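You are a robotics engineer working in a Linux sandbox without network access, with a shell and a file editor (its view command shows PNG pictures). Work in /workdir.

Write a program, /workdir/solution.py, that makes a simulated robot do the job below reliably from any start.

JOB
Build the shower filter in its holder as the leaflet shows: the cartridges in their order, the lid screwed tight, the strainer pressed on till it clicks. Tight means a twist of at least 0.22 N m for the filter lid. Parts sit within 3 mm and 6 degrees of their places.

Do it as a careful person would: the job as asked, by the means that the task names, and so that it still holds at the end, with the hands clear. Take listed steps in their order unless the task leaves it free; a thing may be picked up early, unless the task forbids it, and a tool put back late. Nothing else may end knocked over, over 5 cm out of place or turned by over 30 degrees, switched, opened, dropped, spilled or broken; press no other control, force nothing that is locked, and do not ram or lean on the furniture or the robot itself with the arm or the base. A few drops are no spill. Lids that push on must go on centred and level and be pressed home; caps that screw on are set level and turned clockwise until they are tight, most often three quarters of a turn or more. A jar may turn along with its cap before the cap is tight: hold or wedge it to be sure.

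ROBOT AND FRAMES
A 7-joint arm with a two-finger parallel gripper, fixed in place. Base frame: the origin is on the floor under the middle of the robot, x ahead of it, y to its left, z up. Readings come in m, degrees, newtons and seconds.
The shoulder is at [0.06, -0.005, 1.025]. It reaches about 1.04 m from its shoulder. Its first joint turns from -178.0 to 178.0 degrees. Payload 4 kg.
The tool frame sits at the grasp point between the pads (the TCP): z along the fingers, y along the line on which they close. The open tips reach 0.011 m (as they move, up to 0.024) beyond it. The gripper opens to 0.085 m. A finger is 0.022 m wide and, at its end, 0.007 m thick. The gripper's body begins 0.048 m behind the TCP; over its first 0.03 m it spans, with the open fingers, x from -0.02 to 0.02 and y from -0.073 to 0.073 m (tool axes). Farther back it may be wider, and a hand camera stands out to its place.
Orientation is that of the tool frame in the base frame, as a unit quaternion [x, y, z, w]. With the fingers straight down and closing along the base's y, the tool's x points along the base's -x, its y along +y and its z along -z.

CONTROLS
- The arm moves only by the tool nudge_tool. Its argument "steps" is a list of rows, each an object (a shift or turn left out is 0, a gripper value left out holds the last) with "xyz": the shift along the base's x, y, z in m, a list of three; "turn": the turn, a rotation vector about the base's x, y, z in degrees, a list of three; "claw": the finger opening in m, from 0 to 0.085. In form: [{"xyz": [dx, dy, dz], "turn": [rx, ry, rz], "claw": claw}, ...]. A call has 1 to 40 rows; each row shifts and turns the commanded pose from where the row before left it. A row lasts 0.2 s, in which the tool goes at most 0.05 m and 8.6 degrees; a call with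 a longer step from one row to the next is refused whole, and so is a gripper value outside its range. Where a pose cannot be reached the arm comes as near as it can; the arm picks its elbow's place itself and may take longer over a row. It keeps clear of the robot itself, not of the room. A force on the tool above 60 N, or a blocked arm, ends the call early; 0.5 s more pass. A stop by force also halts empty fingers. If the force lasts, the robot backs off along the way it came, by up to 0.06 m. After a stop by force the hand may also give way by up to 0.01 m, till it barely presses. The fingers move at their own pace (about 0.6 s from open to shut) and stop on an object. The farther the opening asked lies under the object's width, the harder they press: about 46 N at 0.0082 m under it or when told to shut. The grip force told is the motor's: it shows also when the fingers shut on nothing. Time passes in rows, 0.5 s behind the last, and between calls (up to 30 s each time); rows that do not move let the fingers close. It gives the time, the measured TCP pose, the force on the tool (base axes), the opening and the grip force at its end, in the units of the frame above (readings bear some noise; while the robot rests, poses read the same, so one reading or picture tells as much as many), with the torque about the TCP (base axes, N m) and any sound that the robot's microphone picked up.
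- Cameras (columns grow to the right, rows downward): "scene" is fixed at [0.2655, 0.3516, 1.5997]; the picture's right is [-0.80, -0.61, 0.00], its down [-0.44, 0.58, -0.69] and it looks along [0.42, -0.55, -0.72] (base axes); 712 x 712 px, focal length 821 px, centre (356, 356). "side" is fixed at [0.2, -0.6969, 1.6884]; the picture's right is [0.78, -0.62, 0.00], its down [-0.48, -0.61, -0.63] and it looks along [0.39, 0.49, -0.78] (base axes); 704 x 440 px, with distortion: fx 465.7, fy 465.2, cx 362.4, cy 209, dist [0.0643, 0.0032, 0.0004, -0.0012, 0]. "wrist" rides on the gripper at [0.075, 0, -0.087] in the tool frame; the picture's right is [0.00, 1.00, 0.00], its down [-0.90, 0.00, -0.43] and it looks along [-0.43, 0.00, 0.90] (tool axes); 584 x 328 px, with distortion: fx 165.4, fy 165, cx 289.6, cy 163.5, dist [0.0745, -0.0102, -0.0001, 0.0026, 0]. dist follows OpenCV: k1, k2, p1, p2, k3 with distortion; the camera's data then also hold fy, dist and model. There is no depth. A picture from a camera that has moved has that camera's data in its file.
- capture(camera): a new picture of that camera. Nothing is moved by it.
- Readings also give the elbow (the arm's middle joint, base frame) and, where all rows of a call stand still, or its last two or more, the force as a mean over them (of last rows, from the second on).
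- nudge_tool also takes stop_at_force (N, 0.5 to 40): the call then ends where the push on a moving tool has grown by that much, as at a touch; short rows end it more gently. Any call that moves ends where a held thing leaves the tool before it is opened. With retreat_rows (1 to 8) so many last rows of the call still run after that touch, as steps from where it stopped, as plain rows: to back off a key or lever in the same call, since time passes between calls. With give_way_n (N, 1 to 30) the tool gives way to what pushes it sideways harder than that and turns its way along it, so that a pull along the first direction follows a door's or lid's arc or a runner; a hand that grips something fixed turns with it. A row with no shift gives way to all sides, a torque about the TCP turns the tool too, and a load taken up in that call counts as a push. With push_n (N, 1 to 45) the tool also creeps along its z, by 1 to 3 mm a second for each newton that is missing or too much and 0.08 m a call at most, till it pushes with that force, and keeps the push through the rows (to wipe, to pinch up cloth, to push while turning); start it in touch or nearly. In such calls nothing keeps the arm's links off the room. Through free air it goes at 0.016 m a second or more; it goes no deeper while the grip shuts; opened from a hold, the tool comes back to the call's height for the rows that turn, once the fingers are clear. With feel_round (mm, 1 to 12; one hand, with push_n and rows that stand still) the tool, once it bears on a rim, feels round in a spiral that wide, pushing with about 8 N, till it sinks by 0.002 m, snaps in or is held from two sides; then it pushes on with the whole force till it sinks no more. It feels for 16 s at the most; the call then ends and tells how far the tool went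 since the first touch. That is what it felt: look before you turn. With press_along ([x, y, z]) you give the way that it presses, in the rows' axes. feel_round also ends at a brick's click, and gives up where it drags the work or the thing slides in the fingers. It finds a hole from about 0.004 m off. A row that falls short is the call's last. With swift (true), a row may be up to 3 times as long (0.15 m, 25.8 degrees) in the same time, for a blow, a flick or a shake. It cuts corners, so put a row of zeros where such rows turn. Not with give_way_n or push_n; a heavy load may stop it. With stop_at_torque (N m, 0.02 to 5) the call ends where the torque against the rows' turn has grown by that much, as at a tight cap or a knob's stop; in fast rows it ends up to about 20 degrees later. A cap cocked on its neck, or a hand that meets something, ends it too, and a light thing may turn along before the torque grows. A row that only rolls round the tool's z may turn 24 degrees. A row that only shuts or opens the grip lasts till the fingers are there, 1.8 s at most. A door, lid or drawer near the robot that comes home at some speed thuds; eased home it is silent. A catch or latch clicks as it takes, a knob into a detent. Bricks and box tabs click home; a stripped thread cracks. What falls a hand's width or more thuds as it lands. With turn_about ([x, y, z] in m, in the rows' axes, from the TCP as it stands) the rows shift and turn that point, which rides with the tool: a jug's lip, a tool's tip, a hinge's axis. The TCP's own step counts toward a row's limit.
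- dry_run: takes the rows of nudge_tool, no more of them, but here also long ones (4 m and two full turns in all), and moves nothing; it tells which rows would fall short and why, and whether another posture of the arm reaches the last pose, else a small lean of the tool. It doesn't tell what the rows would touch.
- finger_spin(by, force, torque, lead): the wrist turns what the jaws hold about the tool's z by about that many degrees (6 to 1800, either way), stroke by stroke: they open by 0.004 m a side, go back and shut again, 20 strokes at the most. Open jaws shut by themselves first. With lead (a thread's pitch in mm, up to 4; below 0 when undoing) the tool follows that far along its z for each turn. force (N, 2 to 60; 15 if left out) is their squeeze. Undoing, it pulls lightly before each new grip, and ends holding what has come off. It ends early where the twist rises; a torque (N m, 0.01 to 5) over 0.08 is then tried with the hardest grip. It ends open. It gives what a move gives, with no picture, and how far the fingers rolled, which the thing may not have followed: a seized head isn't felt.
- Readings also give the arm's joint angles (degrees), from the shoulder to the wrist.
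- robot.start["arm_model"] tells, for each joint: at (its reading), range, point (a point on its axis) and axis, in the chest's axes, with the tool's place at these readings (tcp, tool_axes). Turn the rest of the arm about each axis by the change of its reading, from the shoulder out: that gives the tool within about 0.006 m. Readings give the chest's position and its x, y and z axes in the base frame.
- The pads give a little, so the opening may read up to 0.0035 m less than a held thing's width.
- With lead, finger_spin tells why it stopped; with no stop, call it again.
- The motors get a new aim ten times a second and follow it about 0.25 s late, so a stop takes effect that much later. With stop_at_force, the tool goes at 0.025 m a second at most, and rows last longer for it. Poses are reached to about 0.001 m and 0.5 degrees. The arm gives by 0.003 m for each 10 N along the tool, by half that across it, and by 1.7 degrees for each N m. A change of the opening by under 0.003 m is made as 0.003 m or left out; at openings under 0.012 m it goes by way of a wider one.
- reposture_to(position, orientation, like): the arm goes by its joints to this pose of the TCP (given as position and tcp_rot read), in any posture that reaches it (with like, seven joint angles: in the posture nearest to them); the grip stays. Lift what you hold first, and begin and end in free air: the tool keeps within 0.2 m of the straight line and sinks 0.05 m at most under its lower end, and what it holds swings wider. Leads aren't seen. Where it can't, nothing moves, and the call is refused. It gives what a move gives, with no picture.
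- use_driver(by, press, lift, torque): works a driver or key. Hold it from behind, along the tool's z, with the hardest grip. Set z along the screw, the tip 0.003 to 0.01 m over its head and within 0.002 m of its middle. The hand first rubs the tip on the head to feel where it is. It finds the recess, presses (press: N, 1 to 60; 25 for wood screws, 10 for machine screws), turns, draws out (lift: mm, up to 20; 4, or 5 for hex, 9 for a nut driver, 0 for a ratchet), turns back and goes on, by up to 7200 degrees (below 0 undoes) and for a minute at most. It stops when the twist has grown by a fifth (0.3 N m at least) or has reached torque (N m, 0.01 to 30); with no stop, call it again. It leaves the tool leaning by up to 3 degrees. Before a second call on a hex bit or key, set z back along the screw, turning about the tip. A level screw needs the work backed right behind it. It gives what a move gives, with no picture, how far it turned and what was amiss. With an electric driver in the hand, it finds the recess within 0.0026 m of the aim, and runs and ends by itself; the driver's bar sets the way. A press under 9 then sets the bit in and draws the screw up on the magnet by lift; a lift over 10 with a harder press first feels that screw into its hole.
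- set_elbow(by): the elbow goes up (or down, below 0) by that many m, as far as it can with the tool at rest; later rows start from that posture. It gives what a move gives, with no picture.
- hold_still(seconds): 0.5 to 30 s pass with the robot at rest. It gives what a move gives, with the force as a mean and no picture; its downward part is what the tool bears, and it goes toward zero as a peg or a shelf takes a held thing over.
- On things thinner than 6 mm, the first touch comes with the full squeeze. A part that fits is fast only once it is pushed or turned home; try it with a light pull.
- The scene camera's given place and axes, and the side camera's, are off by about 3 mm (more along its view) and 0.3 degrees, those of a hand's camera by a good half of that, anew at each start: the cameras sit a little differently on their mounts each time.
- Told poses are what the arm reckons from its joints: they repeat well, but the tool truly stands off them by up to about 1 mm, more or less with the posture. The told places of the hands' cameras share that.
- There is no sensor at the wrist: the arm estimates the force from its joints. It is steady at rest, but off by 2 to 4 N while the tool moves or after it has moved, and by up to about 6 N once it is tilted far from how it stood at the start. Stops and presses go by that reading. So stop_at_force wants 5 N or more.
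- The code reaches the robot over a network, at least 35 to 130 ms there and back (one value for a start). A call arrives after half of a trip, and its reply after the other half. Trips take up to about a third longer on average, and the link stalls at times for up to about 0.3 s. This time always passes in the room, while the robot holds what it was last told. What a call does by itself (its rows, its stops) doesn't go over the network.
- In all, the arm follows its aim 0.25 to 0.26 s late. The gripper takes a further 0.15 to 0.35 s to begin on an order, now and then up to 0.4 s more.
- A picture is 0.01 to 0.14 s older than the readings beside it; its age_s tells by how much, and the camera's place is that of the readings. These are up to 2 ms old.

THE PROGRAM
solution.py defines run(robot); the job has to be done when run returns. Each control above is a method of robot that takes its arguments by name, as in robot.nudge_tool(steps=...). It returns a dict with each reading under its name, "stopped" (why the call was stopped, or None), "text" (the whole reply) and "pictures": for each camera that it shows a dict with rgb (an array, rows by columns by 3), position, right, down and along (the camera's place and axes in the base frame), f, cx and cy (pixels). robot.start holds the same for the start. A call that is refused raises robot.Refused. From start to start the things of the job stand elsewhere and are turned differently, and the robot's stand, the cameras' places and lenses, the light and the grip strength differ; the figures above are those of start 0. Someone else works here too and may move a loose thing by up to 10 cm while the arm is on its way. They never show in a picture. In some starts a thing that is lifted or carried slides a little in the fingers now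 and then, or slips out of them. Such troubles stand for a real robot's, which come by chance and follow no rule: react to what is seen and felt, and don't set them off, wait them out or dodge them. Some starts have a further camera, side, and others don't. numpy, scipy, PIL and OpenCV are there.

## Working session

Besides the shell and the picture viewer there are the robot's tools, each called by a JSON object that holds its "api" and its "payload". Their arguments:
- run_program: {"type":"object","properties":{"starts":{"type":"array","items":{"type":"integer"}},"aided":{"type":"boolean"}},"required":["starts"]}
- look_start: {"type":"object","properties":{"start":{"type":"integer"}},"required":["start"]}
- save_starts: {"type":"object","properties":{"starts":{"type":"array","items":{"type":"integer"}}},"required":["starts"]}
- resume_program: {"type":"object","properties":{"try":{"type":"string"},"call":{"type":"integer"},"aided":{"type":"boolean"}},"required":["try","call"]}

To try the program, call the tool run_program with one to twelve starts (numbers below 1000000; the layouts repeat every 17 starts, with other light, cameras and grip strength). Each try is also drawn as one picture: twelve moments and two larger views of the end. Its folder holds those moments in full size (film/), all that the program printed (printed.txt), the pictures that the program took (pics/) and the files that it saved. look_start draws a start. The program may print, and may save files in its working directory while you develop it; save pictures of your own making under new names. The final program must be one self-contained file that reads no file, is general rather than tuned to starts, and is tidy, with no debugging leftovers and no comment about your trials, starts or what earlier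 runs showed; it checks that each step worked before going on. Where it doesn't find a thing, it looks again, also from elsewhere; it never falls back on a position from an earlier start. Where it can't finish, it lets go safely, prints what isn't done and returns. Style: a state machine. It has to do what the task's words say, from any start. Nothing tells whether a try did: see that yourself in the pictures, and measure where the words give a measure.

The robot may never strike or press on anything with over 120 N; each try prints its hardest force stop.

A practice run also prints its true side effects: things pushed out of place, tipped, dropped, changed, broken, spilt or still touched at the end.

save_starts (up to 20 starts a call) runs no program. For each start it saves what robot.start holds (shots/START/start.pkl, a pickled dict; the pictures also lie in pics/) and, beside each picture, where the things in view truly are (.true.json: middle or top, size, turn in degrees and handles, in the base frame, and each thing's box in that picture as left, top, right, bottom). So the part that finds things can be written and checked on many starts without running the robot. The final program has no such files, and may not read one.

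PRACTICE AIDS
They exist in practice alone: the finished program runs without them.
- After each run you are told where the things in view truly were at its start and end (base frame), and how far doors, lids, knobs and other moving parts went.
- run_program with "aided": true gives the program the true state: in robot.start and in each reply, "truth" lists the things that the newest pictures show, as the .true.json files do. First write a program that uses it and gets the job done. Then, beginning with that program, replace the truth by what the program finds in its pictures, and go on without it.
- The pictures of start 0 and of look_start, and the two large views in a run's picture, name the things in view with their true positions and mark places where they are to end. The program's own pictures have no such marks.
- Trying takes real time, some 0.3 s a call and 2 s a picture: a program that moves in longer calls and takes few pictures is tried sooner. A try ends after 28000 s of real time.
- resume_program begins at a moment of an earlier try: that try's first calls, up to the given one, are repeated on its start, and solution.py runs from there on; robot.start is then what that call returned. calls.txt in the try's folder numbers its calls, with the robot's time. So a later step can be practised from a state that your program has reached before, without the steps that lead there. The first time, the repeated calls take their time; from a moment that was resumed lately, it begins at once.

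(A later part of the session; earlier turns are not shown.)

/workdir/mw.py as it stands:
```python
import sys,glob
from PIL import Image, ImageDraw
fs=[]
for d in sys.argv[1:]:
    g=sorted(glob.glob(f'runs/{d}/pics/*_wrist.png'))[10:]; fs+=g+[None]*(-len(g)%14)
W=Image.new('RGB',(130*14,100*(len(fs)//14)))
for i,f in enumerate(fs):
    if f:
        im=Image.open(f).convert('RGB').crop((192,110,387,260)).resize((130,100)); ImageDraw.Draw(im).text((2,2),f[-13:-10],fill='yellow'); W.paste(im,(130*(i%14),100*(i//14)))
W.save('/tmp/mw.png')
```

View /tmp/mw.png

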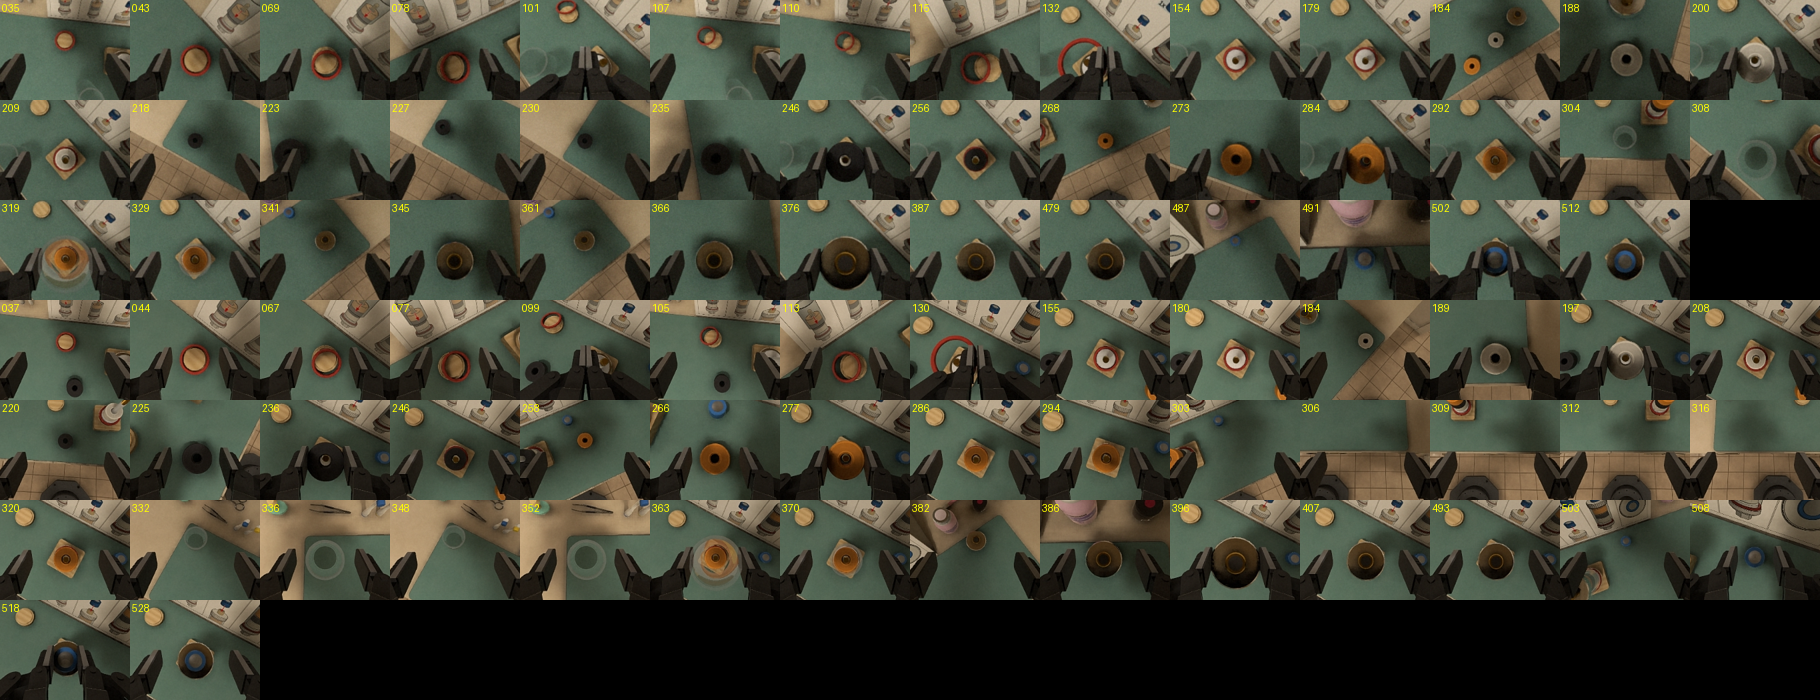

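{"api": "run_program", "payload": {"starts": [522,523,524,525,526,7001,7003,7005,7008,7011,7014,7016]}}

```text
start 522: the program ran to its end; ended at 710 s after 464 calls; force stops 0; side effects: none; picture: runs/055_start522/film.png
truly, at the start (base frame, m): red seal middle [0.61, 0.049, 0.819], turned -91.0 degrees; white filter cartridge middle [0.489, -0.492, 0.818], turned -54.0 degrees; black filter cartridge middle [0.508, 0.014, 0.818], turned 123.0 degrees; orange filter cartridge middle [0.475, -0.342, 0.818], turned -65.0 degrees; clear sleeve middle [0.653, 0.224, 0.844], turned 65.0 degrees; filter lid middle [0.621, -0.189, 0.825], turned 11.0 degrees; blue strainer middle [0.551, -0.381, 0.816], turned 141.0 degrees; filter foot middle [0.567, -0.101, 0.868], turned -91.0 degrees; filter work board middle [0.552, -0.1, 0.812], turned -91.0 degrees; dabber dish middle [0.724, -0.388, 0.89], slid to -0.0 (shut 0.0, open 0.004); polish remover dabber middle [0.724, -0.388, 0.841], turned -91.0 degrees; filter leaflet middle [0.771, -0.104, 0.933], turned -91.0 degrees; gel pot lid middle [0.722, -0.498, 0.827], turned -91.0 degrees; gel polish pot middle [0.722, -0.498, 0.811], turned -91.0 degrees
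truly, at the end (base frame, m): red seal middle [0.567, -0.1, 0.841], turned -23.0 degrees; white filter cartridge middle [0.567, -0.101, 0.859], turned -24.0 degrees; black filter cartridge middle [0.567, -0.101, 0.879], turned -147.0 degrees; orange filter cartridge middle [0.567, -0.101, 0.899], turned -35.0 degrees; clear sleeve middle [0.567, -0.101, 0.88], turned 104.0 degrees; filter lid middle [0.568, -0.101, 0.929], turned -79.0 degrees; blue strainer middle [0.568, -0.101, 0.941], turned 168.0 degrees; filter foot middle [0.568, -0.101, 0.868], turned -91.0 degrees; filter work board middle [0.552, -0.1, 0.812], turned -91.0 degrees; filter leaflet middle [0.771, -0.104, 0.933], turned -91.0 degrees; dabber dish middle [0.724, -0.388, 0.89], slid to -0.0 (shut 0.0, open 0.004)
truly, parts that move: dabber dish slides from 0 (shut) to 4 (open) mm: -0 at the start, -0 to -0 on the way, -0 at the end; nail care drawer slides from 0 (shut) to 425 (open) mm: 0 at the start, 0 to 0 on the way, 0 at the end; roller set lid turns from 0 (shut) to 92 (open) degrees: -0 at the start, -0 to -0 on the way, -0 at the end; makeup drawer slides from 0 (shut) to 425 (open) mm: 0 at the start, 0 to 0 on the way, 0 at the end; sanitizer start button slides from 0 (shut) to 2 (open) mm: -0 at the start, -0 to -0 on the way, -0 at the end; sanitizer box lid turns from 0 (shut) to 100 (open) degrees: -0 at the start, -0 to -0 on the way, -0 at the end
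The shower filter is built.

start 523: the program ran to its end; ended at 663 s after 424 calls; force stops 0; side effects: none; picture: runs/055_start523/film.png
truly, at the start (base frame, m): red seal middle [0.613, 0.172, 0.819], turned -84.0 degrees; white filter cartridge middle [0.658, -0.045, 0.818], turned -104.0 degrees; black filter cartridge middle [0.444, 0.303, 0.818], turned -114.0 degrees; orange filter cartridge middle [0.676, -0.159, 0.818], turned 125.0 degrees; clear sleeve middle [0.613, 0.372, 0.844], turned 54.0 degrees; filter lid middle [0.502, 0.055, 0.825], turned -148.0 degrees; blue strainer middle [0.511, -0.353, 0.816], turned -161.0 degrees; filter foot middle [0.59, 0.018, 0.868], turned -83.0 degrees; filter work board middle [0.576, 0.016, 0.812], turned -83.0 degrees; dabber dish middle [0.783, -0.247, 0.89], slid to -0.0 (shut 0.0, open 0.004)
truly, at the end (base frame, m): red seal middle [0.591, 0.018, 0.841], turned -95.0 degrees; white filter cartridge middle [0.591, 0.018, 0.859], turned 134.0 degrees; black filter cartridge middle [0.591, 0.018, 0.879], turned -148.0 degrees; orange filter cartridge middle [0.591, 0.018, 0.899], turned 64.0 degrees; clear sleeve middle [0.59, 0.018, 0.88], turned 9.0 degrees; filter lid middle [0.591, 0.018, 0.929], turned 171.0 degrees; blue strainer middle [0.591, 0.018, 0.941], turned 148.0 degrees; filter foot middle [0.591, 0.018, 0.868], turned -86.0 degrees; filter work board middle [0.576, 0.016, 0.812], turned -83.0 degrees; filter leaflet middle [0.793, 0.041, 0.933], turned -83.0 degrees; dabber dish middle [0.783, -0.247, 0.89], slid to -0.0 (shut 0.0, open 0.004)
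truly, parts that move: dabber dish slides from 0 (shut) to 4 (open) mm: -0 at the start, -0 to -0 on the way, -0 at the end; nail care drawer slides from 0 (shut) to 425 (open) mm: 0 at the start, 0 to 0 on the way, 0 at the end; roller set lid turns from 0 (shut) to 92 (open) degrees: -0 at the start, -0 to -0 on the way, -0 at the end; makeup drawer slides from 0 (shut) to 425 (open) mm: 0 at the start, 0 to 0 on the way, 0 at the end; sanitizer start button slides from 0 (shut) to 2 (open) mm: -0 at the start, -0 to -0 on the way, -0 at the end; first aid drawer slides from 0 (shut) to 425 (open) mm: 0 at the start, 0 to 0 on the way, 0 at the end
The shower filter is built.

start 524: the program ran to its end; ended at 720 s after 453 calls; force stops 0; side effects: none; picture: runs/055_start524/film.png
truly, at the start (base frame, m): red seal middle [0.593, -0.002, 0.819], turned -93.0 degrees; white filter cartridge middle [0.452, -0.019, 0.818], turned 48.0 degrees; black filter cartridge middle [0.609, -0.081, 0.818], turned 140.0 degrees; orange filter cartridge middle [0.58, -0.437, 0.818], turned -79.0 degrees; clear sleeve middle [0.575, 0.236, 0.844], turned 96.0 degrees; filter lid middle [0.496, -0.251, 0.825], turned -20.0 degrees; blue strainer middle [0.568, -0.285, 0.816], turned -131.0 degrees; pacifier middle [0.729, 0.327, 0.823], turned -93.0 degrees; spare toothbrush head middle [0.711, 0.143, 0.838], turned -93.0 degrees; tweezers middle [0.724, 0.218, 0.803], turned -13.0 degrees; spare toothbrush head middle [0.709, 0.113, 0.838], turned -93.0 degrees; dental retainer middle [0.748, 0.418, 0.805], turned -73.0 degrees
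truly, at the end (base frame, m): red seal middle [0.546, -0.15, 0.841], turned -42.0 degrees; white filter cartridge middle [0.546, -0.149, 0.859], turned 121.0 degrees; black filter cartridge middle [0.546, -0.15, 0.879], turned -122.0 degrees; orange filter cartridge middle [0.546, -0.15, 0.899], turned -58.0 degrees; clear sleeve middle [0.545, -0.149, 0.88], turned 124.0 degrees; filter lid middle [0.546, -0.15, 0.929], turned -62.0 degrees; blue strainer middle [0.546, -0.15, 0.941], turned -126.0 degrees; filter foot middle [0.546, -0.15, 0.868], turned -93.0 degrees; filter work board middle [0.53, -0.149, 0.812], turned -93.0 degrees; filter leaflet middle [0.749, -0.16, 0.933], turned -93.0 degrees
truly, parts that move: dabber dish slides from 0 (shut) to 4 (open) mm: -0 at the start, -0 to -0 on the way, -0 at the end; nail care drawer slides from 0 (shut) to 425 (open) mm: 0 at the start, 0 to 0 on the way, 0 at the end; roller set lid turns from 0 (shut) to 92 (open) degrees: -0 at the start, -0 to -0 on the way, -0 at the end; makeup drawer slides from 0 (shut) to 425 (open) mm: 0 at the start, 0 to 0 on the way, 0 at the end; sanitizer start button slides from 0 (shut) to 2 (open) mm: -0 at the start, -0 to -0 on the way, -0 at the end
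The shower filter is built.

start 525: the program ran to its end; ended at 617 s after 424 calls; force stops 0; side effects: none; picture: runs/055_start525/film.png
truly, at the start (base frame, m): red seal middle [0.578, 0.07, 0.819], turned -84.0 degrees; white filter cartridge middle [0.55, -0.28, 0.818], turned 22.0 degrees; black filter cartridge middle [0.435, 0.027, 0.818], turned 165.0 degrees; orange filter cartridge middle [0.478, -0.276, 0.818], turned 121.0 degrees; clear sleeve middle [0.539, 0.289, 0.844], turned -11.0 degrees; filter lid middle [0.519, -0.389, 0.825], turned -131.0 degrees; blue strainer middle [0.498, -0.147, 0.816], turned 98.0 degrees; filter foot middle [0.554, -0.084, 0.868], turned -84.0 degrees; filter work board middle [0.539, -0.085, 0.812], turned -84.0 degrees; filter leaflet middle [0.757, -0.062, 0.933], turned -84.0 degrees
truly, at the end (base frame, m): red seal middle [0.555, -0.084, 0.841], turned -24.0 degrees; white filter cartridge middle [0.555, -0.083, 0.859], turned 24.0 degrees; black filter cartridge middle [0.554, -0.084, 0.879], turned 108.0 degrees; orange filter cartridge middle [0.555, -0.084, 0.899], turned 138.0 degrees; clear sleeve middle [0.554, -0.083, 0.88], turned 25.0 degrees; filter lid middle [0.554, -0.084, 0.929], turned -160.0 degrees; blue strainer middle [0.554, -0.084, 0.941], turned 89.0 degrees; filter foot middle [0.554, -0.084, 0.868], turned -87.0 degrees; filter work board middle [0.54, -0.085, 0.812], turned -84.0 degrees; filter leaflet middle [0.757, -0.062, 0.933], turned -84.0 degrees; dabber dish middle [0.745, -0.35, 0.89], slid to -0.0 (shut 0.0, open 0.004)
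truly, parts that move: dabber dish slides from 0 (shut) to 4 (open) mm: -0 at the start, -0 to -0 on the way, -0 at the end; nail care drawer slides from 0 (shut) to 425 (open) mm: 0 at the start, 0 to 0 on the way, 0 at the end; roller set lid turns from 0 (shut) to 92 (open) degrees: -0 at the start, -0 to -0 on the way, -0 at the end; makeup drawer slides from 0 (shut) to 425 (open) mm: 0 at the start, 0 to 0 on the way, 0 at the end; sanitizer start button slides from 0 (shut) to 2 (open) mm: -0 at the start, -0 to -0 on the way, -0 at the end; hair styling drawer slides from 0 (shut) to 425 (open) mm: 0 at the start, 0 to 0 on the way, 0 at the end
The shower filter is built.

start 526: the program ran to its end; ended at 643 s after 436 calls; force stops 0; side effects: none; picture: runs/055_start526/film.png
truly, at the start (base frame, m): red seal middle [0.738, 0.002, 0.819], turned -90.0 degrees; white filter cartridge middle [0.628, -0.113, 0.818], turned -120.0 degrees; black filter cartridge middle [0.684, 0.176, 0.818], turned 101.0 degrees; orange filter cartridge middle [0.739, -0.486, 0.818], turned 38.0 degrees; clear sleeve middle [0.673, 0.246, 0.844], turned -86.0 degrees; filter lid middle [0.655, -0.242, 0.825], turned 3.0 degrees; blue strainer middle [0.612, -0.445, 0.816], turned -4.0 degrees
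truly, at the end (base frame, m): red seal middle [0.698, -0.149, 0.841], turned -44.0 degrees; white filter cartridge middle [0.698, -0.148, 0.859], turned -124.0 degrees; black filter cartridge middle [0.697, -0.149, 0.879], turned 27.0 degrees; orange filter cartridge middle [0.697, -0.149, 0.899], turned 75.0 degrees; clear sleeve middle [0.698, -0.148, 0.88], turned -62.0 degrees; filter lid middle [0.698, -0.148, 0.929], turned -80.0 degrees; blue strainer middle [0.698, -0.148, 0.941], turned 16.0 degrees; filter foot middle [0.698, -0.148, 0.868], turned -93.0 degrees; filter work board middle [0.683, -0.148, 0.812], turned -90.0 degrees; filter leaflet middle [0.901, -0.149, 0.933], turned -90.0 degrees; dabber dish middle [0.858, -0.434, 0.89], slid to -0.0 (shut 0.0, open 0.004)
truly, parts that move: dabber dish slides from 0 (shut) to 4 (open) mm: -0 at the start, -0 to -0 on the way, -0 at the end; nail care drawer slides from 0 (shut) to 425 (open) mm: 0 at the start, 0 to 0 on the way, 0 at the end; wax warmer dial turns from 0 (shut) to 140 (open) degrees: 0 at the start, 0 to 0 on the way, 0 at the end; roller set lid turns from 0 (shut) to 92 (open) degrees: -0 at the start, -0 to -0 on the way, -0 at the end; makeup drawer slides from 0 (shut) to 425 (open) mm: 0 at the start, 0 to 0 on the way, 0 at the end; sanitizer start button slides from 0 (shut) to 2 (open) mm: -0 at the start, -0 to -0 on the way, -0 at the end
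The shower filter is built.

start 7001: the program ran to its end; ended at 704 s after 454 calls; force stops 0; side effects: none; picture: runs/055_start7001/film.png
truly, at the start (base frame, m): red seal middle [0.593, -0.002, 0.819], turned -93.0 degrees; white filter cartridge middle [0.452, -0.019, 0.818], turned 48.0 degrees; black filter cartridge middle [0.609, -0.081, 0.818], turned 140.0 degrees; orange filter cartridge middle [0.58, -0.437, 0.818], turned -79.0 degrees; clear sleeve middle [0.575, 0.236, 0.844], turned 96.0 degrees; filter lid middle [0.496, -0.251, 0.825], turned -20.0 degrees; blue strainer middle [0.568, -0.285, 0.816], turned -131.0 degrees; filter foot middle [0.545, -0.15, 0.868], turned -93.0 degrees
truly, at the end (base frame, m): red seal middle [0.546, -0.15, 0.841], turned -35.0 degrees; white filter cartridge middle [0.545, -0.15, 0.859], turned 123.0 degrees; black filter cartridge middle [0.546, -0.15, 0.879], turned -126.0 degrees; orange filter cartridge middle [0.546, -0.15, 0.899], turned -64.0 degrees; clear sleeve middle [0.545, -0.15, 0.88], turned 120.0 degrees; filter lid middle [0.545, -0.15, 0.929], turned -61.0 degrees; blue strainer middle [0.545, -0.15, 0.941], turned -123.0 degrees; filter foot middle [0.545, -0.15, 0.868], turned -95.0 degrees; filter work board middle [0.53, -0.149, 0.812], turned -93.0 degrees; filter leaflet middle [0.749, -0.16, 0.933], turned -93.0 degrees
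truly, parts that move: dabber dish slides from 0 (shut) to 4 (open) mm: -0 at the start, -0 to -0 on the way, -0 at the end; nail care drawer slides from 0 (shut) to 425 (open) mm: 0 at the start, 0 to 0 on the way, 0 at the end; wax warmer dial turns from 0 (shut) to 140 (open) degrees: 0 at the start, 0 to 0 on the way, 0 at the end; roller set lid turns from 0 (shut) to 92 (open) degrees: -0 at the start, -0 to -0 on the way, -0 at the end; makeup drawer slides from 0 (shut) to 425 (open) mm: 0 at the start, 0 to 0 on the way, 0 at the end; sanitizer start button slides from 0 (shut) to 2 (open) mm: -0 at the start, -0 to -0 on the way, -0 at the end
The shower filter is built.

start 7003: the program ran to its end; ended at 615 s after 422 calls; force stops 0; side effects: none; picture: runs/055_start7003/film.png
truly, at the start (base frame, m): red seal middle [0.738, 0.002, 0.819], turned -90.0 degrees; white filter cartridge middle [0.628, -0.113, 0.818], turned -120.0 degrees; black filter cartridge middle [0.684, 0.176, 0.818], turned 101.0 degrees; orange filter cartridge middle [0.739, -0.486, 0.818], turned 38.0 degrees; clear sleeve middle [0.673, 0.246, 0.844], turned -86.0 degrees; filter lid middle [0.655, -0.242, 0.825], turned 3.0 degrees; blue strainer middle [0.612, -0.445, 0.816], turned -4.0 degrees
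truly, at the end (base frame, m): red seal middle [0.698, -0.149, 0.841], turned -34.0 degrees; white filter cartridge middle [0.698, -0.148, 0.859], turned -124.0 degrees; black filter cartridge middle [0.697, -0.149, 0.879], turned 29.0 degrees; orange filter cartridge middle [0.697, -0.149, 0.899], turned 76.0 degrees; clear sleeve middle [0.698, -0.148, 0.88], turned -60.0 degrees; filter lid middle [0.698, -0.148, 0.929], turned -68.0 degrees; blue strainer middle [0.698, -0.148, 0.941], turned 16.0 degrees; filter foot middle [0.698, -0.148, 0.868], turned -92.0 degrees; filter work board middle [0.683, -0.148, 0.812], turned -90.0 degrees; filter leaflet middle [0.901, -0.149, 0.933], turned -90.0 degrees
truly, parts that move: dabber dish slides from 0 (shut) to 4 (open) mm: -0 at the start, -0 to -0 on the way, -0 at the end; nail care drawer slides from 0 (shut) to 425 (open) mm: 0 at the start, 0 to 0 on the way, 0 at the end; wax warmer dial turns from 0 (shut) to 140 (open) degrees: 0 at the start, 0 to 0 on the way, 0 at the end; sanitizer start button slides from 0 (shut) to 2 (open) mm: -0 at the start, -0 to -0 on the way, -0 at the end; makeup drawer slides from 0 (shut) to 425 (open) mm: 0 at the start, 0 to 0 on the way, 0 at the end
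The shower filter is built.

start 7005: the program ran to its end; ended at 658 s after 433 calls; force stops 0; side effects: none; picture: runs/055_start7005/film.png
truly, at the start (base frame, m): red seal middle [0.686, 0.02, 0.819], turned -96.0 degrees; white filter cartridge middle [0.569, -0.192, 0.818], turned -14.0 degrees; black filter cartridge middle [0.579, 0.064, 0.818], turned -27.0 degrees; orange filter cartridge middle [0.517, -0.101, 0.818], turned 168.0 degrees; clear sleeve middle [0.699, 0.162, 0.844], turned 22.0 degrees; filter lid middle [0.613, -0.416, 0.825], turned 163.0 degrees; blue strainer middle [0.547, -0.272, 0.816], turned 94.0 degrees; filter foot middle [0.631, -0.126, 0.868], turned -96.0 degrees; filter work board middle [0.616, -0.124, 0.812], turned -96.0 degrees
truly, at the end (base frame, m): red seal middle [0.632, -0.126, 0.841], turned -100.0 degrees; white filter cartridge middle [0.631, -0.125, 0.859], turned -26.0 degrees; black filter cartridge middle [0.631, -0.125, 0.879], turned 42.0 degrees; orange filter cartridge middle [0.631, -0.126, 0.899], turned 156.0 degrees; clear sleeve middle [0.631, -0.125, 0.88], turned 69.0 degrees; filter lid middle [0.631, -0.126, 0.929], turned 152.0 degrees; blue strainer middle [0.631, -0.126, 0.941], turned 115.0 degrees; filter foot middle [0.631, -0.126, 0.868], turned -98.0 degrees; filter work board middle [0.616, -0.124, 0.812], turned -96.0 degrees; filter leaflet middle [0.834, -0.146, 0.933], turned -96.0 degrees; dabber dish middle [0.764, -0.425, 0.89], slid to -0.0 (shut 0.0, open 0.004)
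truly, parts that move: dabber dish slides from 0 (shut) to 4 (open) mm: -0 at the start, -0 to -0 on the way, -0 at the end; nail care drawer slides from 0 (shut) to 425 (open) mm: 0 at the start, 0 to 0 on the way, 0 at the end; wax warmer dial turns from 0 (shut) to 140 (open) degrees: 0 at the start, 0 to 0 on the way, 0 at the end; roller set lid turns from 0 (shut) to 92 (open) degrees: -0 at the start, -0 to -0 on the way, -0 at the end; makeup drawer slides from 0 (shut) to 425 (open) mm: 0 at the start, 0 to 0 on the way, 0 at the end; sanitizer start button slides from 0 (shut) to 2 (open) mm: -0 at the start, -0 to -0 on the way, -0 at the end
The shower filter is built.

start 7008: the program ran to its end; ended at 718 s after 501 calls; force stops 0; side effects: none; picture: runs/055_start7008/film.png
truly, at the start (base frame, m): red seal middle [0.574, -0.068, 0.819], turned -94.0 degrees; white filter cartridge middle [0.562, -0.557, 0.818], turned 15.0 degrees; black filter cartridge middle [0.481, 0.14, 0.818], turned 133.0 degrees; orange filter cartridge middle [0.475, -0.416, 0.818], turned -11.0 degrees; clear sleeve middle [0.452, -0.102, 0.844], turned -134.0 degrees; filter lid middle [0.398, -0.518, 0.825], turned 96.0 degrees; blue strainer middle [0.494, -0.541, 0.816], turned -111.0 degrees; filter foot middle [0.525, -0.215, 0.868], turned -94.0 degrees; filter work board middle [0.51, -0.214, 0.812], turned -94.0 degrees; filter leaflet middle [0.728, -0.228, 0.933], turned -94.0 degrees; dabber dish middle [0.667, -0.51, 0.89], slid to -0.0 (shut 0.0, open 0.004)
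truly, at the end (base frame, m): red seal middle [0.525, -0.216, 0.841], turned -35.0 degrees; white filter cartridge middle [0.525, -0.215, 0.859], turned 32.0 degrees; black filter cartridge middle [0.525, -0.216, 0.879], turned -170.0 degrees; orange filter cartridge middle [0.525, -0.215, 0.899], turned -18.0 degrees; clear sleeve middle [0.525, -0.215, 0.88], turned -105.0 degrees; filter lid middle [0.525, -0.215, 0.929], turned 66.0 degrees; blue strainer middle [0.525, -0.215, 0.941], turned -91.0 degrees; filter foot middle [0.525, -0.215, 0.868], turned -97.0 degrees; filter work board middle [0.51, -0.214, 0.812], turned -94.0 degrees; filter leaflet middle [0.728, -0.228, 0.933], turned -94.0 degrees; dabber dish middle [0.667, -0.51, 0.89], slid to -0.0 (shut 0.0, open 0.004)
truly, parts that move: dabber dish slides from 0 (shut) to 4 (open) mm: -0 at the start, -0 to -0 on the way, -0 at the end; nail care drawer slides from 0 (shut) to 425 (open) mm: 0 at the start, 0 to 0 on the way, 0 at the end; wax warmer dial turns from 0 (shut) to 140 (open) degrees: 0 at the start, 0 to 0 on the way, 0 at the end; roller set lid turns from 0 (shut) to 92 (open) degrees: -0 at the start, -0 to -0 on the way, -0 at the end; makeup drawer slides from 0 (shut) to 425 (open) mm: 0 at the start, 0 to 0 on the way, 0 at the end; sanitizer start button slides from 0 (shut) to 2 (open) mm: -0 at the start, -0 to -0 on the way, -0 at the end
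The shower filter is built.

start 7011: the program ran to its end; ended at 642 s after 427 calls; force stops 0; side effects: none; picture: runs/055_start7011/film.png
truly, at the start (base frame, m): red seal middle [0.679, 0.096, 0.819], turned -89.0 degrees; white filter cartridge middle [0.579, -0.304, 0.818], turned 47.0 degrees; black filter cartridge middle [0.558, 0.291, 0.818], turned -29.0 degrees; orange filter cartridge middle [0.551, -0.216, 0.818], turned 163.0 degrees; clear sleeve middle [0.557, 0.024, 0.844], turned -164.0 degrees; filter lid middle [0.608, -0.388, 0.825], turned -16.0 degrees; blue strainer middle [0.735, -0.351, 0.816], turned 69.0 degrees; filter foot middle [0.643, -0.055, 0.868], turned -89.0 degrees; filter work board middle [0.628, -0.056, 0.812], turned -89.0 degrees
truly, at the end (base frame, m): red seal middle [0.644, -0.055, 0.841], turned -5.0 degrees; white filter cartridge middle [0.643, -0.055, 0.859], turned 162.0 degrees; black filter cartridge middle [0.643, -0.055, 0.879], turned 28.0 degrees; orange filter cartridge middle [0.643, -0.055, 0.899], turned -170.0 degrees; clear sleeve middle [0.642, -0.055, 0.88], turned -159.0 degrees; filter lid middle [0.643, -0.055, 0.929], turned -14.0 degrees; blue strainer middle [0.643, -0.055, 0.941], turned 121.0 degrees; filter foot middle [0.643, -0.055, 0.868], turned -91.0 degrees; filter work board middle [0.628, -0.056, 0.812], turned -89.0 degrees; filter leaflet middle [0.846, -0.05, 0.933], turned -89.0 degrees; dabber dish middle [0.811, -0.336, 0.89], slid to -0.0 (shut 0.0, open 0.004)
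truly, parts that move: dabber dish slides from 0 (shut) to 4 (open) mm: -0 at the start, -0 to -0 on the way, -0 at the end; nail care drawer slides from 0 (shut) to 425 (open) mm: 0 at the start, 0 to 0 on the way, 0 at the end; wax warmer dial turns from 0 (shut) to 140 (open) degrees: 0 at the start, 0 to 0 on the way, 0 at the end; roller set lid turns from 0 (shut) to 92 (open) degrees: -0 at the start, -0 to -0 on the way, -0 at the end; makeup drawer slides from 0 (shut) to 425 (open) mm: 0 at the start, 0 to 0 on the way, 0 at the end; sanitizer start button slides from 0 (shut) to 2 (open) mm: -0 at the start, -0 to -0 on the way, -0 at the end
The shower filter is built.

start 7014: the program ran to its end; ended at 660 s after 448 calls; force stops 0; side effects: none; picture: runs/055_start7014/film.png
truly, at the start (base frame, m): red seal middle [0.615, 0.008, 0.819], turned -85.0 degrees; white filter cartridge middle [0.589, -0.476, 0.818], turned -89.0 degrees; black filter cartridge middle [0.648, 0.256, 0.818], turned 88.0 degrees; orange filter cartridge middle [0.572, -0.279, 0.818], turned 175.0 degrees; clear sleeve middle [0.485, -0.11, 0.844], turned -109.0 degrees; filter lid middle [0.681, -0.487, 0.825], turned -86.0 degrees; blue strainer middle [0.571, -0.399, 0.816], turned 165.0 degrees
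truly, at the end (base frame, m): red seal middle [0.589, -0.145, 0.841], turned 19.0 degrees; white filter cartridge middle [0.589, -0.144, 0.859], turned 71.0 degrees; black filter cartridge middle [0.589, -0.145, 0.879], turned 169.0 degrees; orange filter cartridge middle [0.589, -0.145, 0.899], turned -95.0 degrees; clear sleeve middle [0.588, -0.145, 0.88], turned -73.0 degrees; filter lid middle [0.589, -0.145, 0.929], turned -44.0 degrees; blue strainer middle [0.589, -0.145, 0.941], turned -125.0 degrees; filter foot middle [0.589, -0.145, 0.868], turned -87.0 degrees; filter work board middle [0.574, -0.146, 0.812], turned -85.0 degrees; filter leaflet middle [0.792, -0.127, 0.933], turned -85.0 degrees
truly, parts that move: dabber dish slides from 0 (shut) to 4 (open) mm: -0 at the start, -0 to -0 on the way, -0 at the end; nail care drawer slides from 0 (shut) to 425 (open) mm: 0 at the start, 0 to 0 on the way, 0 at the end; wax warmer dial turns from 0 (shut) to 140 (open) degrees: 0 at the start, 0 to 0 on the way, 0 at the end; roller set lid turns from 0 (shut) to 92 (open) degrees: -0 at the start, -0 to -0 on the way, -0 at the end; makeup drawer slides from 0 (shut) to 425 (open) mm: 0 at the start, 0 to 0 on the way, 0 at the end; sanitizer start button slides from 0 (shut) to 2 (open) mm: -0 at the start, -0 to -0 on the way, -0 at the end
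The shower filter is built.

start 7016: the program ran to its end; ended at 632 s after 432 calls; force stops 0; side effects: none; picture: runs/055_start7016/film.png
truly, at the start (base frame, m): red seal middle [0.61, 0.049, 0.819], turned -91.0 degrees; white filter cartridge middle [0.489, -0.492, 0.818], turned -54.0 degrees; black filter cartridge middle [0.508, 0.014, 0.818], turned 123.0 degrees; orange filter cartridge middle [0.475, -0.342, 0.818], turned -65.0 degrees; clear sleeve middle [0.653, 0.224, 0.844], turned 65.0 degrees; filter lid middle [0.621, -0.189, 0.825], turned 11.0 degrees; blue strainer middle [0.551, -0.381, 0.816], turned 141.0 degrees; filter foot middle [0.567, -0.101, 0.868], turned -91.0 degrees; dabber dish middle [0.724, -0.388, 0.89], slid to -0.0 (shut 0.0, open 0.004); filter work board middle [0.552, -0.1, 0.812], turned -91.0 degrees; polish remover dabber middle [0.724, -0.388, 0.841], turned -91.0 degrees
truly, at the end (base frame, m): red seal middle [0.568, -0.101, 0.841], turned 0.0 degrees; white filter cartridge middle [0.568, -0.1, 0.859], turned -27.0 degrees; black filter cartridge middle [0.567, -0.101, 0.879], turned -150.0 degrees; orange filter cartridge middle [0.567, -0.101, 0.899], turned -38.0 degrees; clear sleeve middle [0.568, -0.101, 0.88], turned 101.0 degrees; filter lid middle [0.567, -0.101, 0.929], turned -35.0 degrees; blue strainer middle [0.567, -0.101, 0.941], turned 171.0 degrees; filter foot middle [0.567, -0.101, 0.868], turned -94.0 degrees; filter work board middle [0.552, -0.1, 0.812], turned -91.0 degrees; filter leaflet middle [0.771, -0.104, 0.933], turned -91.0 degrees; dabber dish middle [0.724, -0.388, 0.89], slid to -0.0 (shut 0.0, open 0.004)
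truly, parts that move: dabber dish slides from 0 (shut) to 4 (open) mm: -0 at the start, -0 to -0 on the way, -0 at the end; nail care drawer slides from 0 (shut) to 425 (open) mm: 0 at the start, 0 to 0 on the way, 0 at the end; roller set lid turns from 0 (shut) to 92 (open) degrees: -0 at the start, -0 to -0 on the way, -0 at the end; makeup drawer slides from 0 (shut) to 425 (open) mm: 0 at the start, 0 to 0 on the way, 0 at the end; sanitizer start button slides from 0 (shut) to 2 (open) mm: -0 at the start, -0 to -0 on the way, -0 at the end; wax warmer lid turns from 0 (shut) to 100 (open) degrees: -0 at the start, -0 to -0 on the way, -0 at the end; sanitizer box lid turns from 0 (shut) to 100 (open) degrees: -0 at the start, -0 to -0 on the way, -0 at the end
The shower filter is built.
```

```bash
cd /workdir && for d in runs/055_*; do echo -n "${d##*start}: $(grep -c capture $d/calls.txt); "; done; echo; python3 mw.py 055_start7008 055_start522; cmp solution.py final_v3.py && cmp solution.py runs/055_start7016/solution.py && echo same; grep -nE "open\(|pickle|dbg|truth|#D|start [0-9]" solution.py | head -3; grep -n "print(" solution.py
```

```text
522: 44; 523: 41; 524: 44; 525: 44; 526: 41; 7001: 44; 7003: 41; 7005: 41; 7008: 52; 7011: 41; 7014: 44; 7016: 44; 
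same
1395:        print("The shower filter is built.")
1414:        print(f"Stopped: {reason}. Not done: {left}.")
```

View /tmp/mw.png

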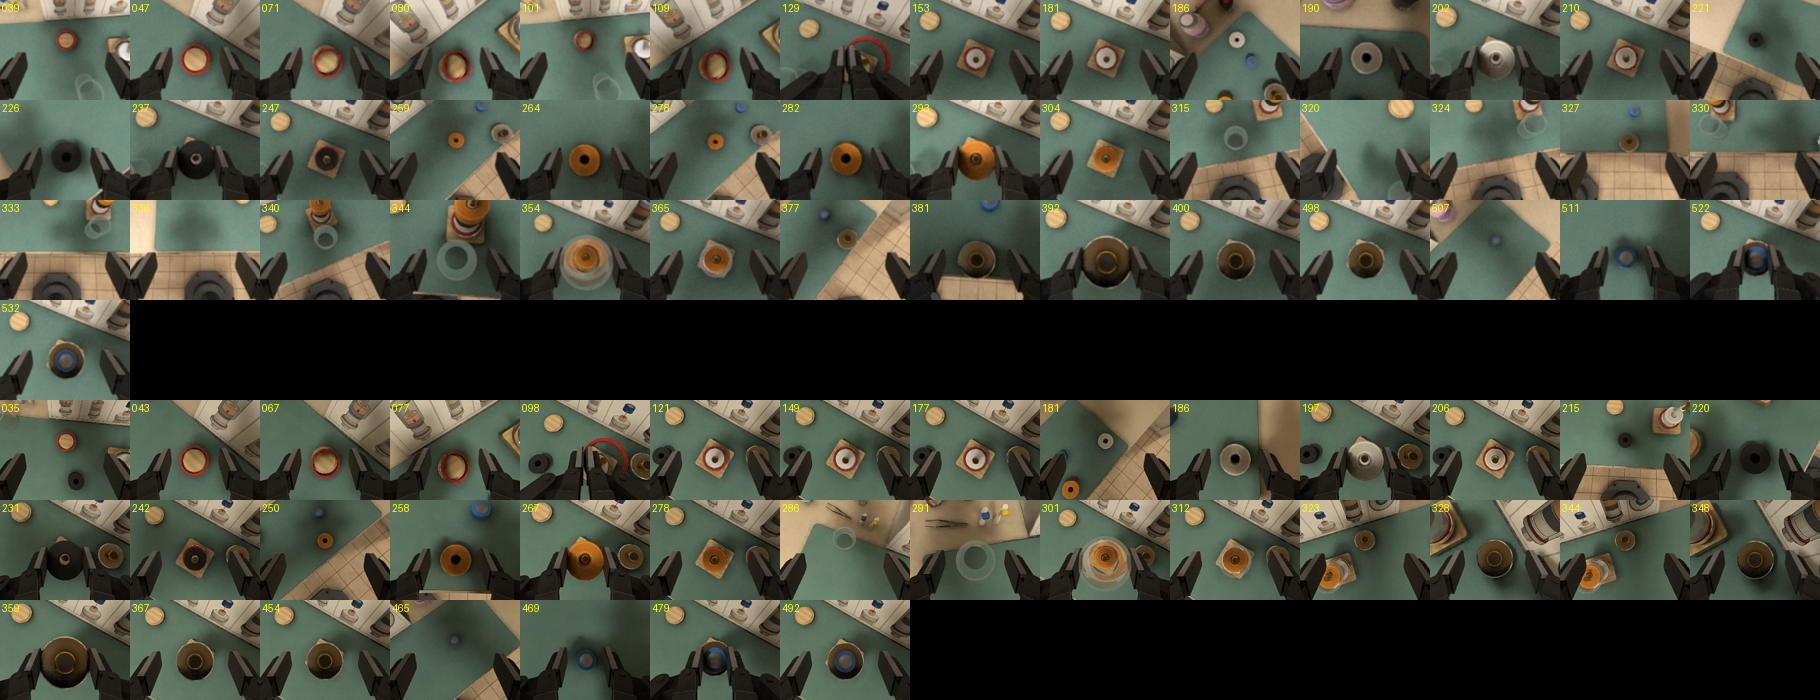

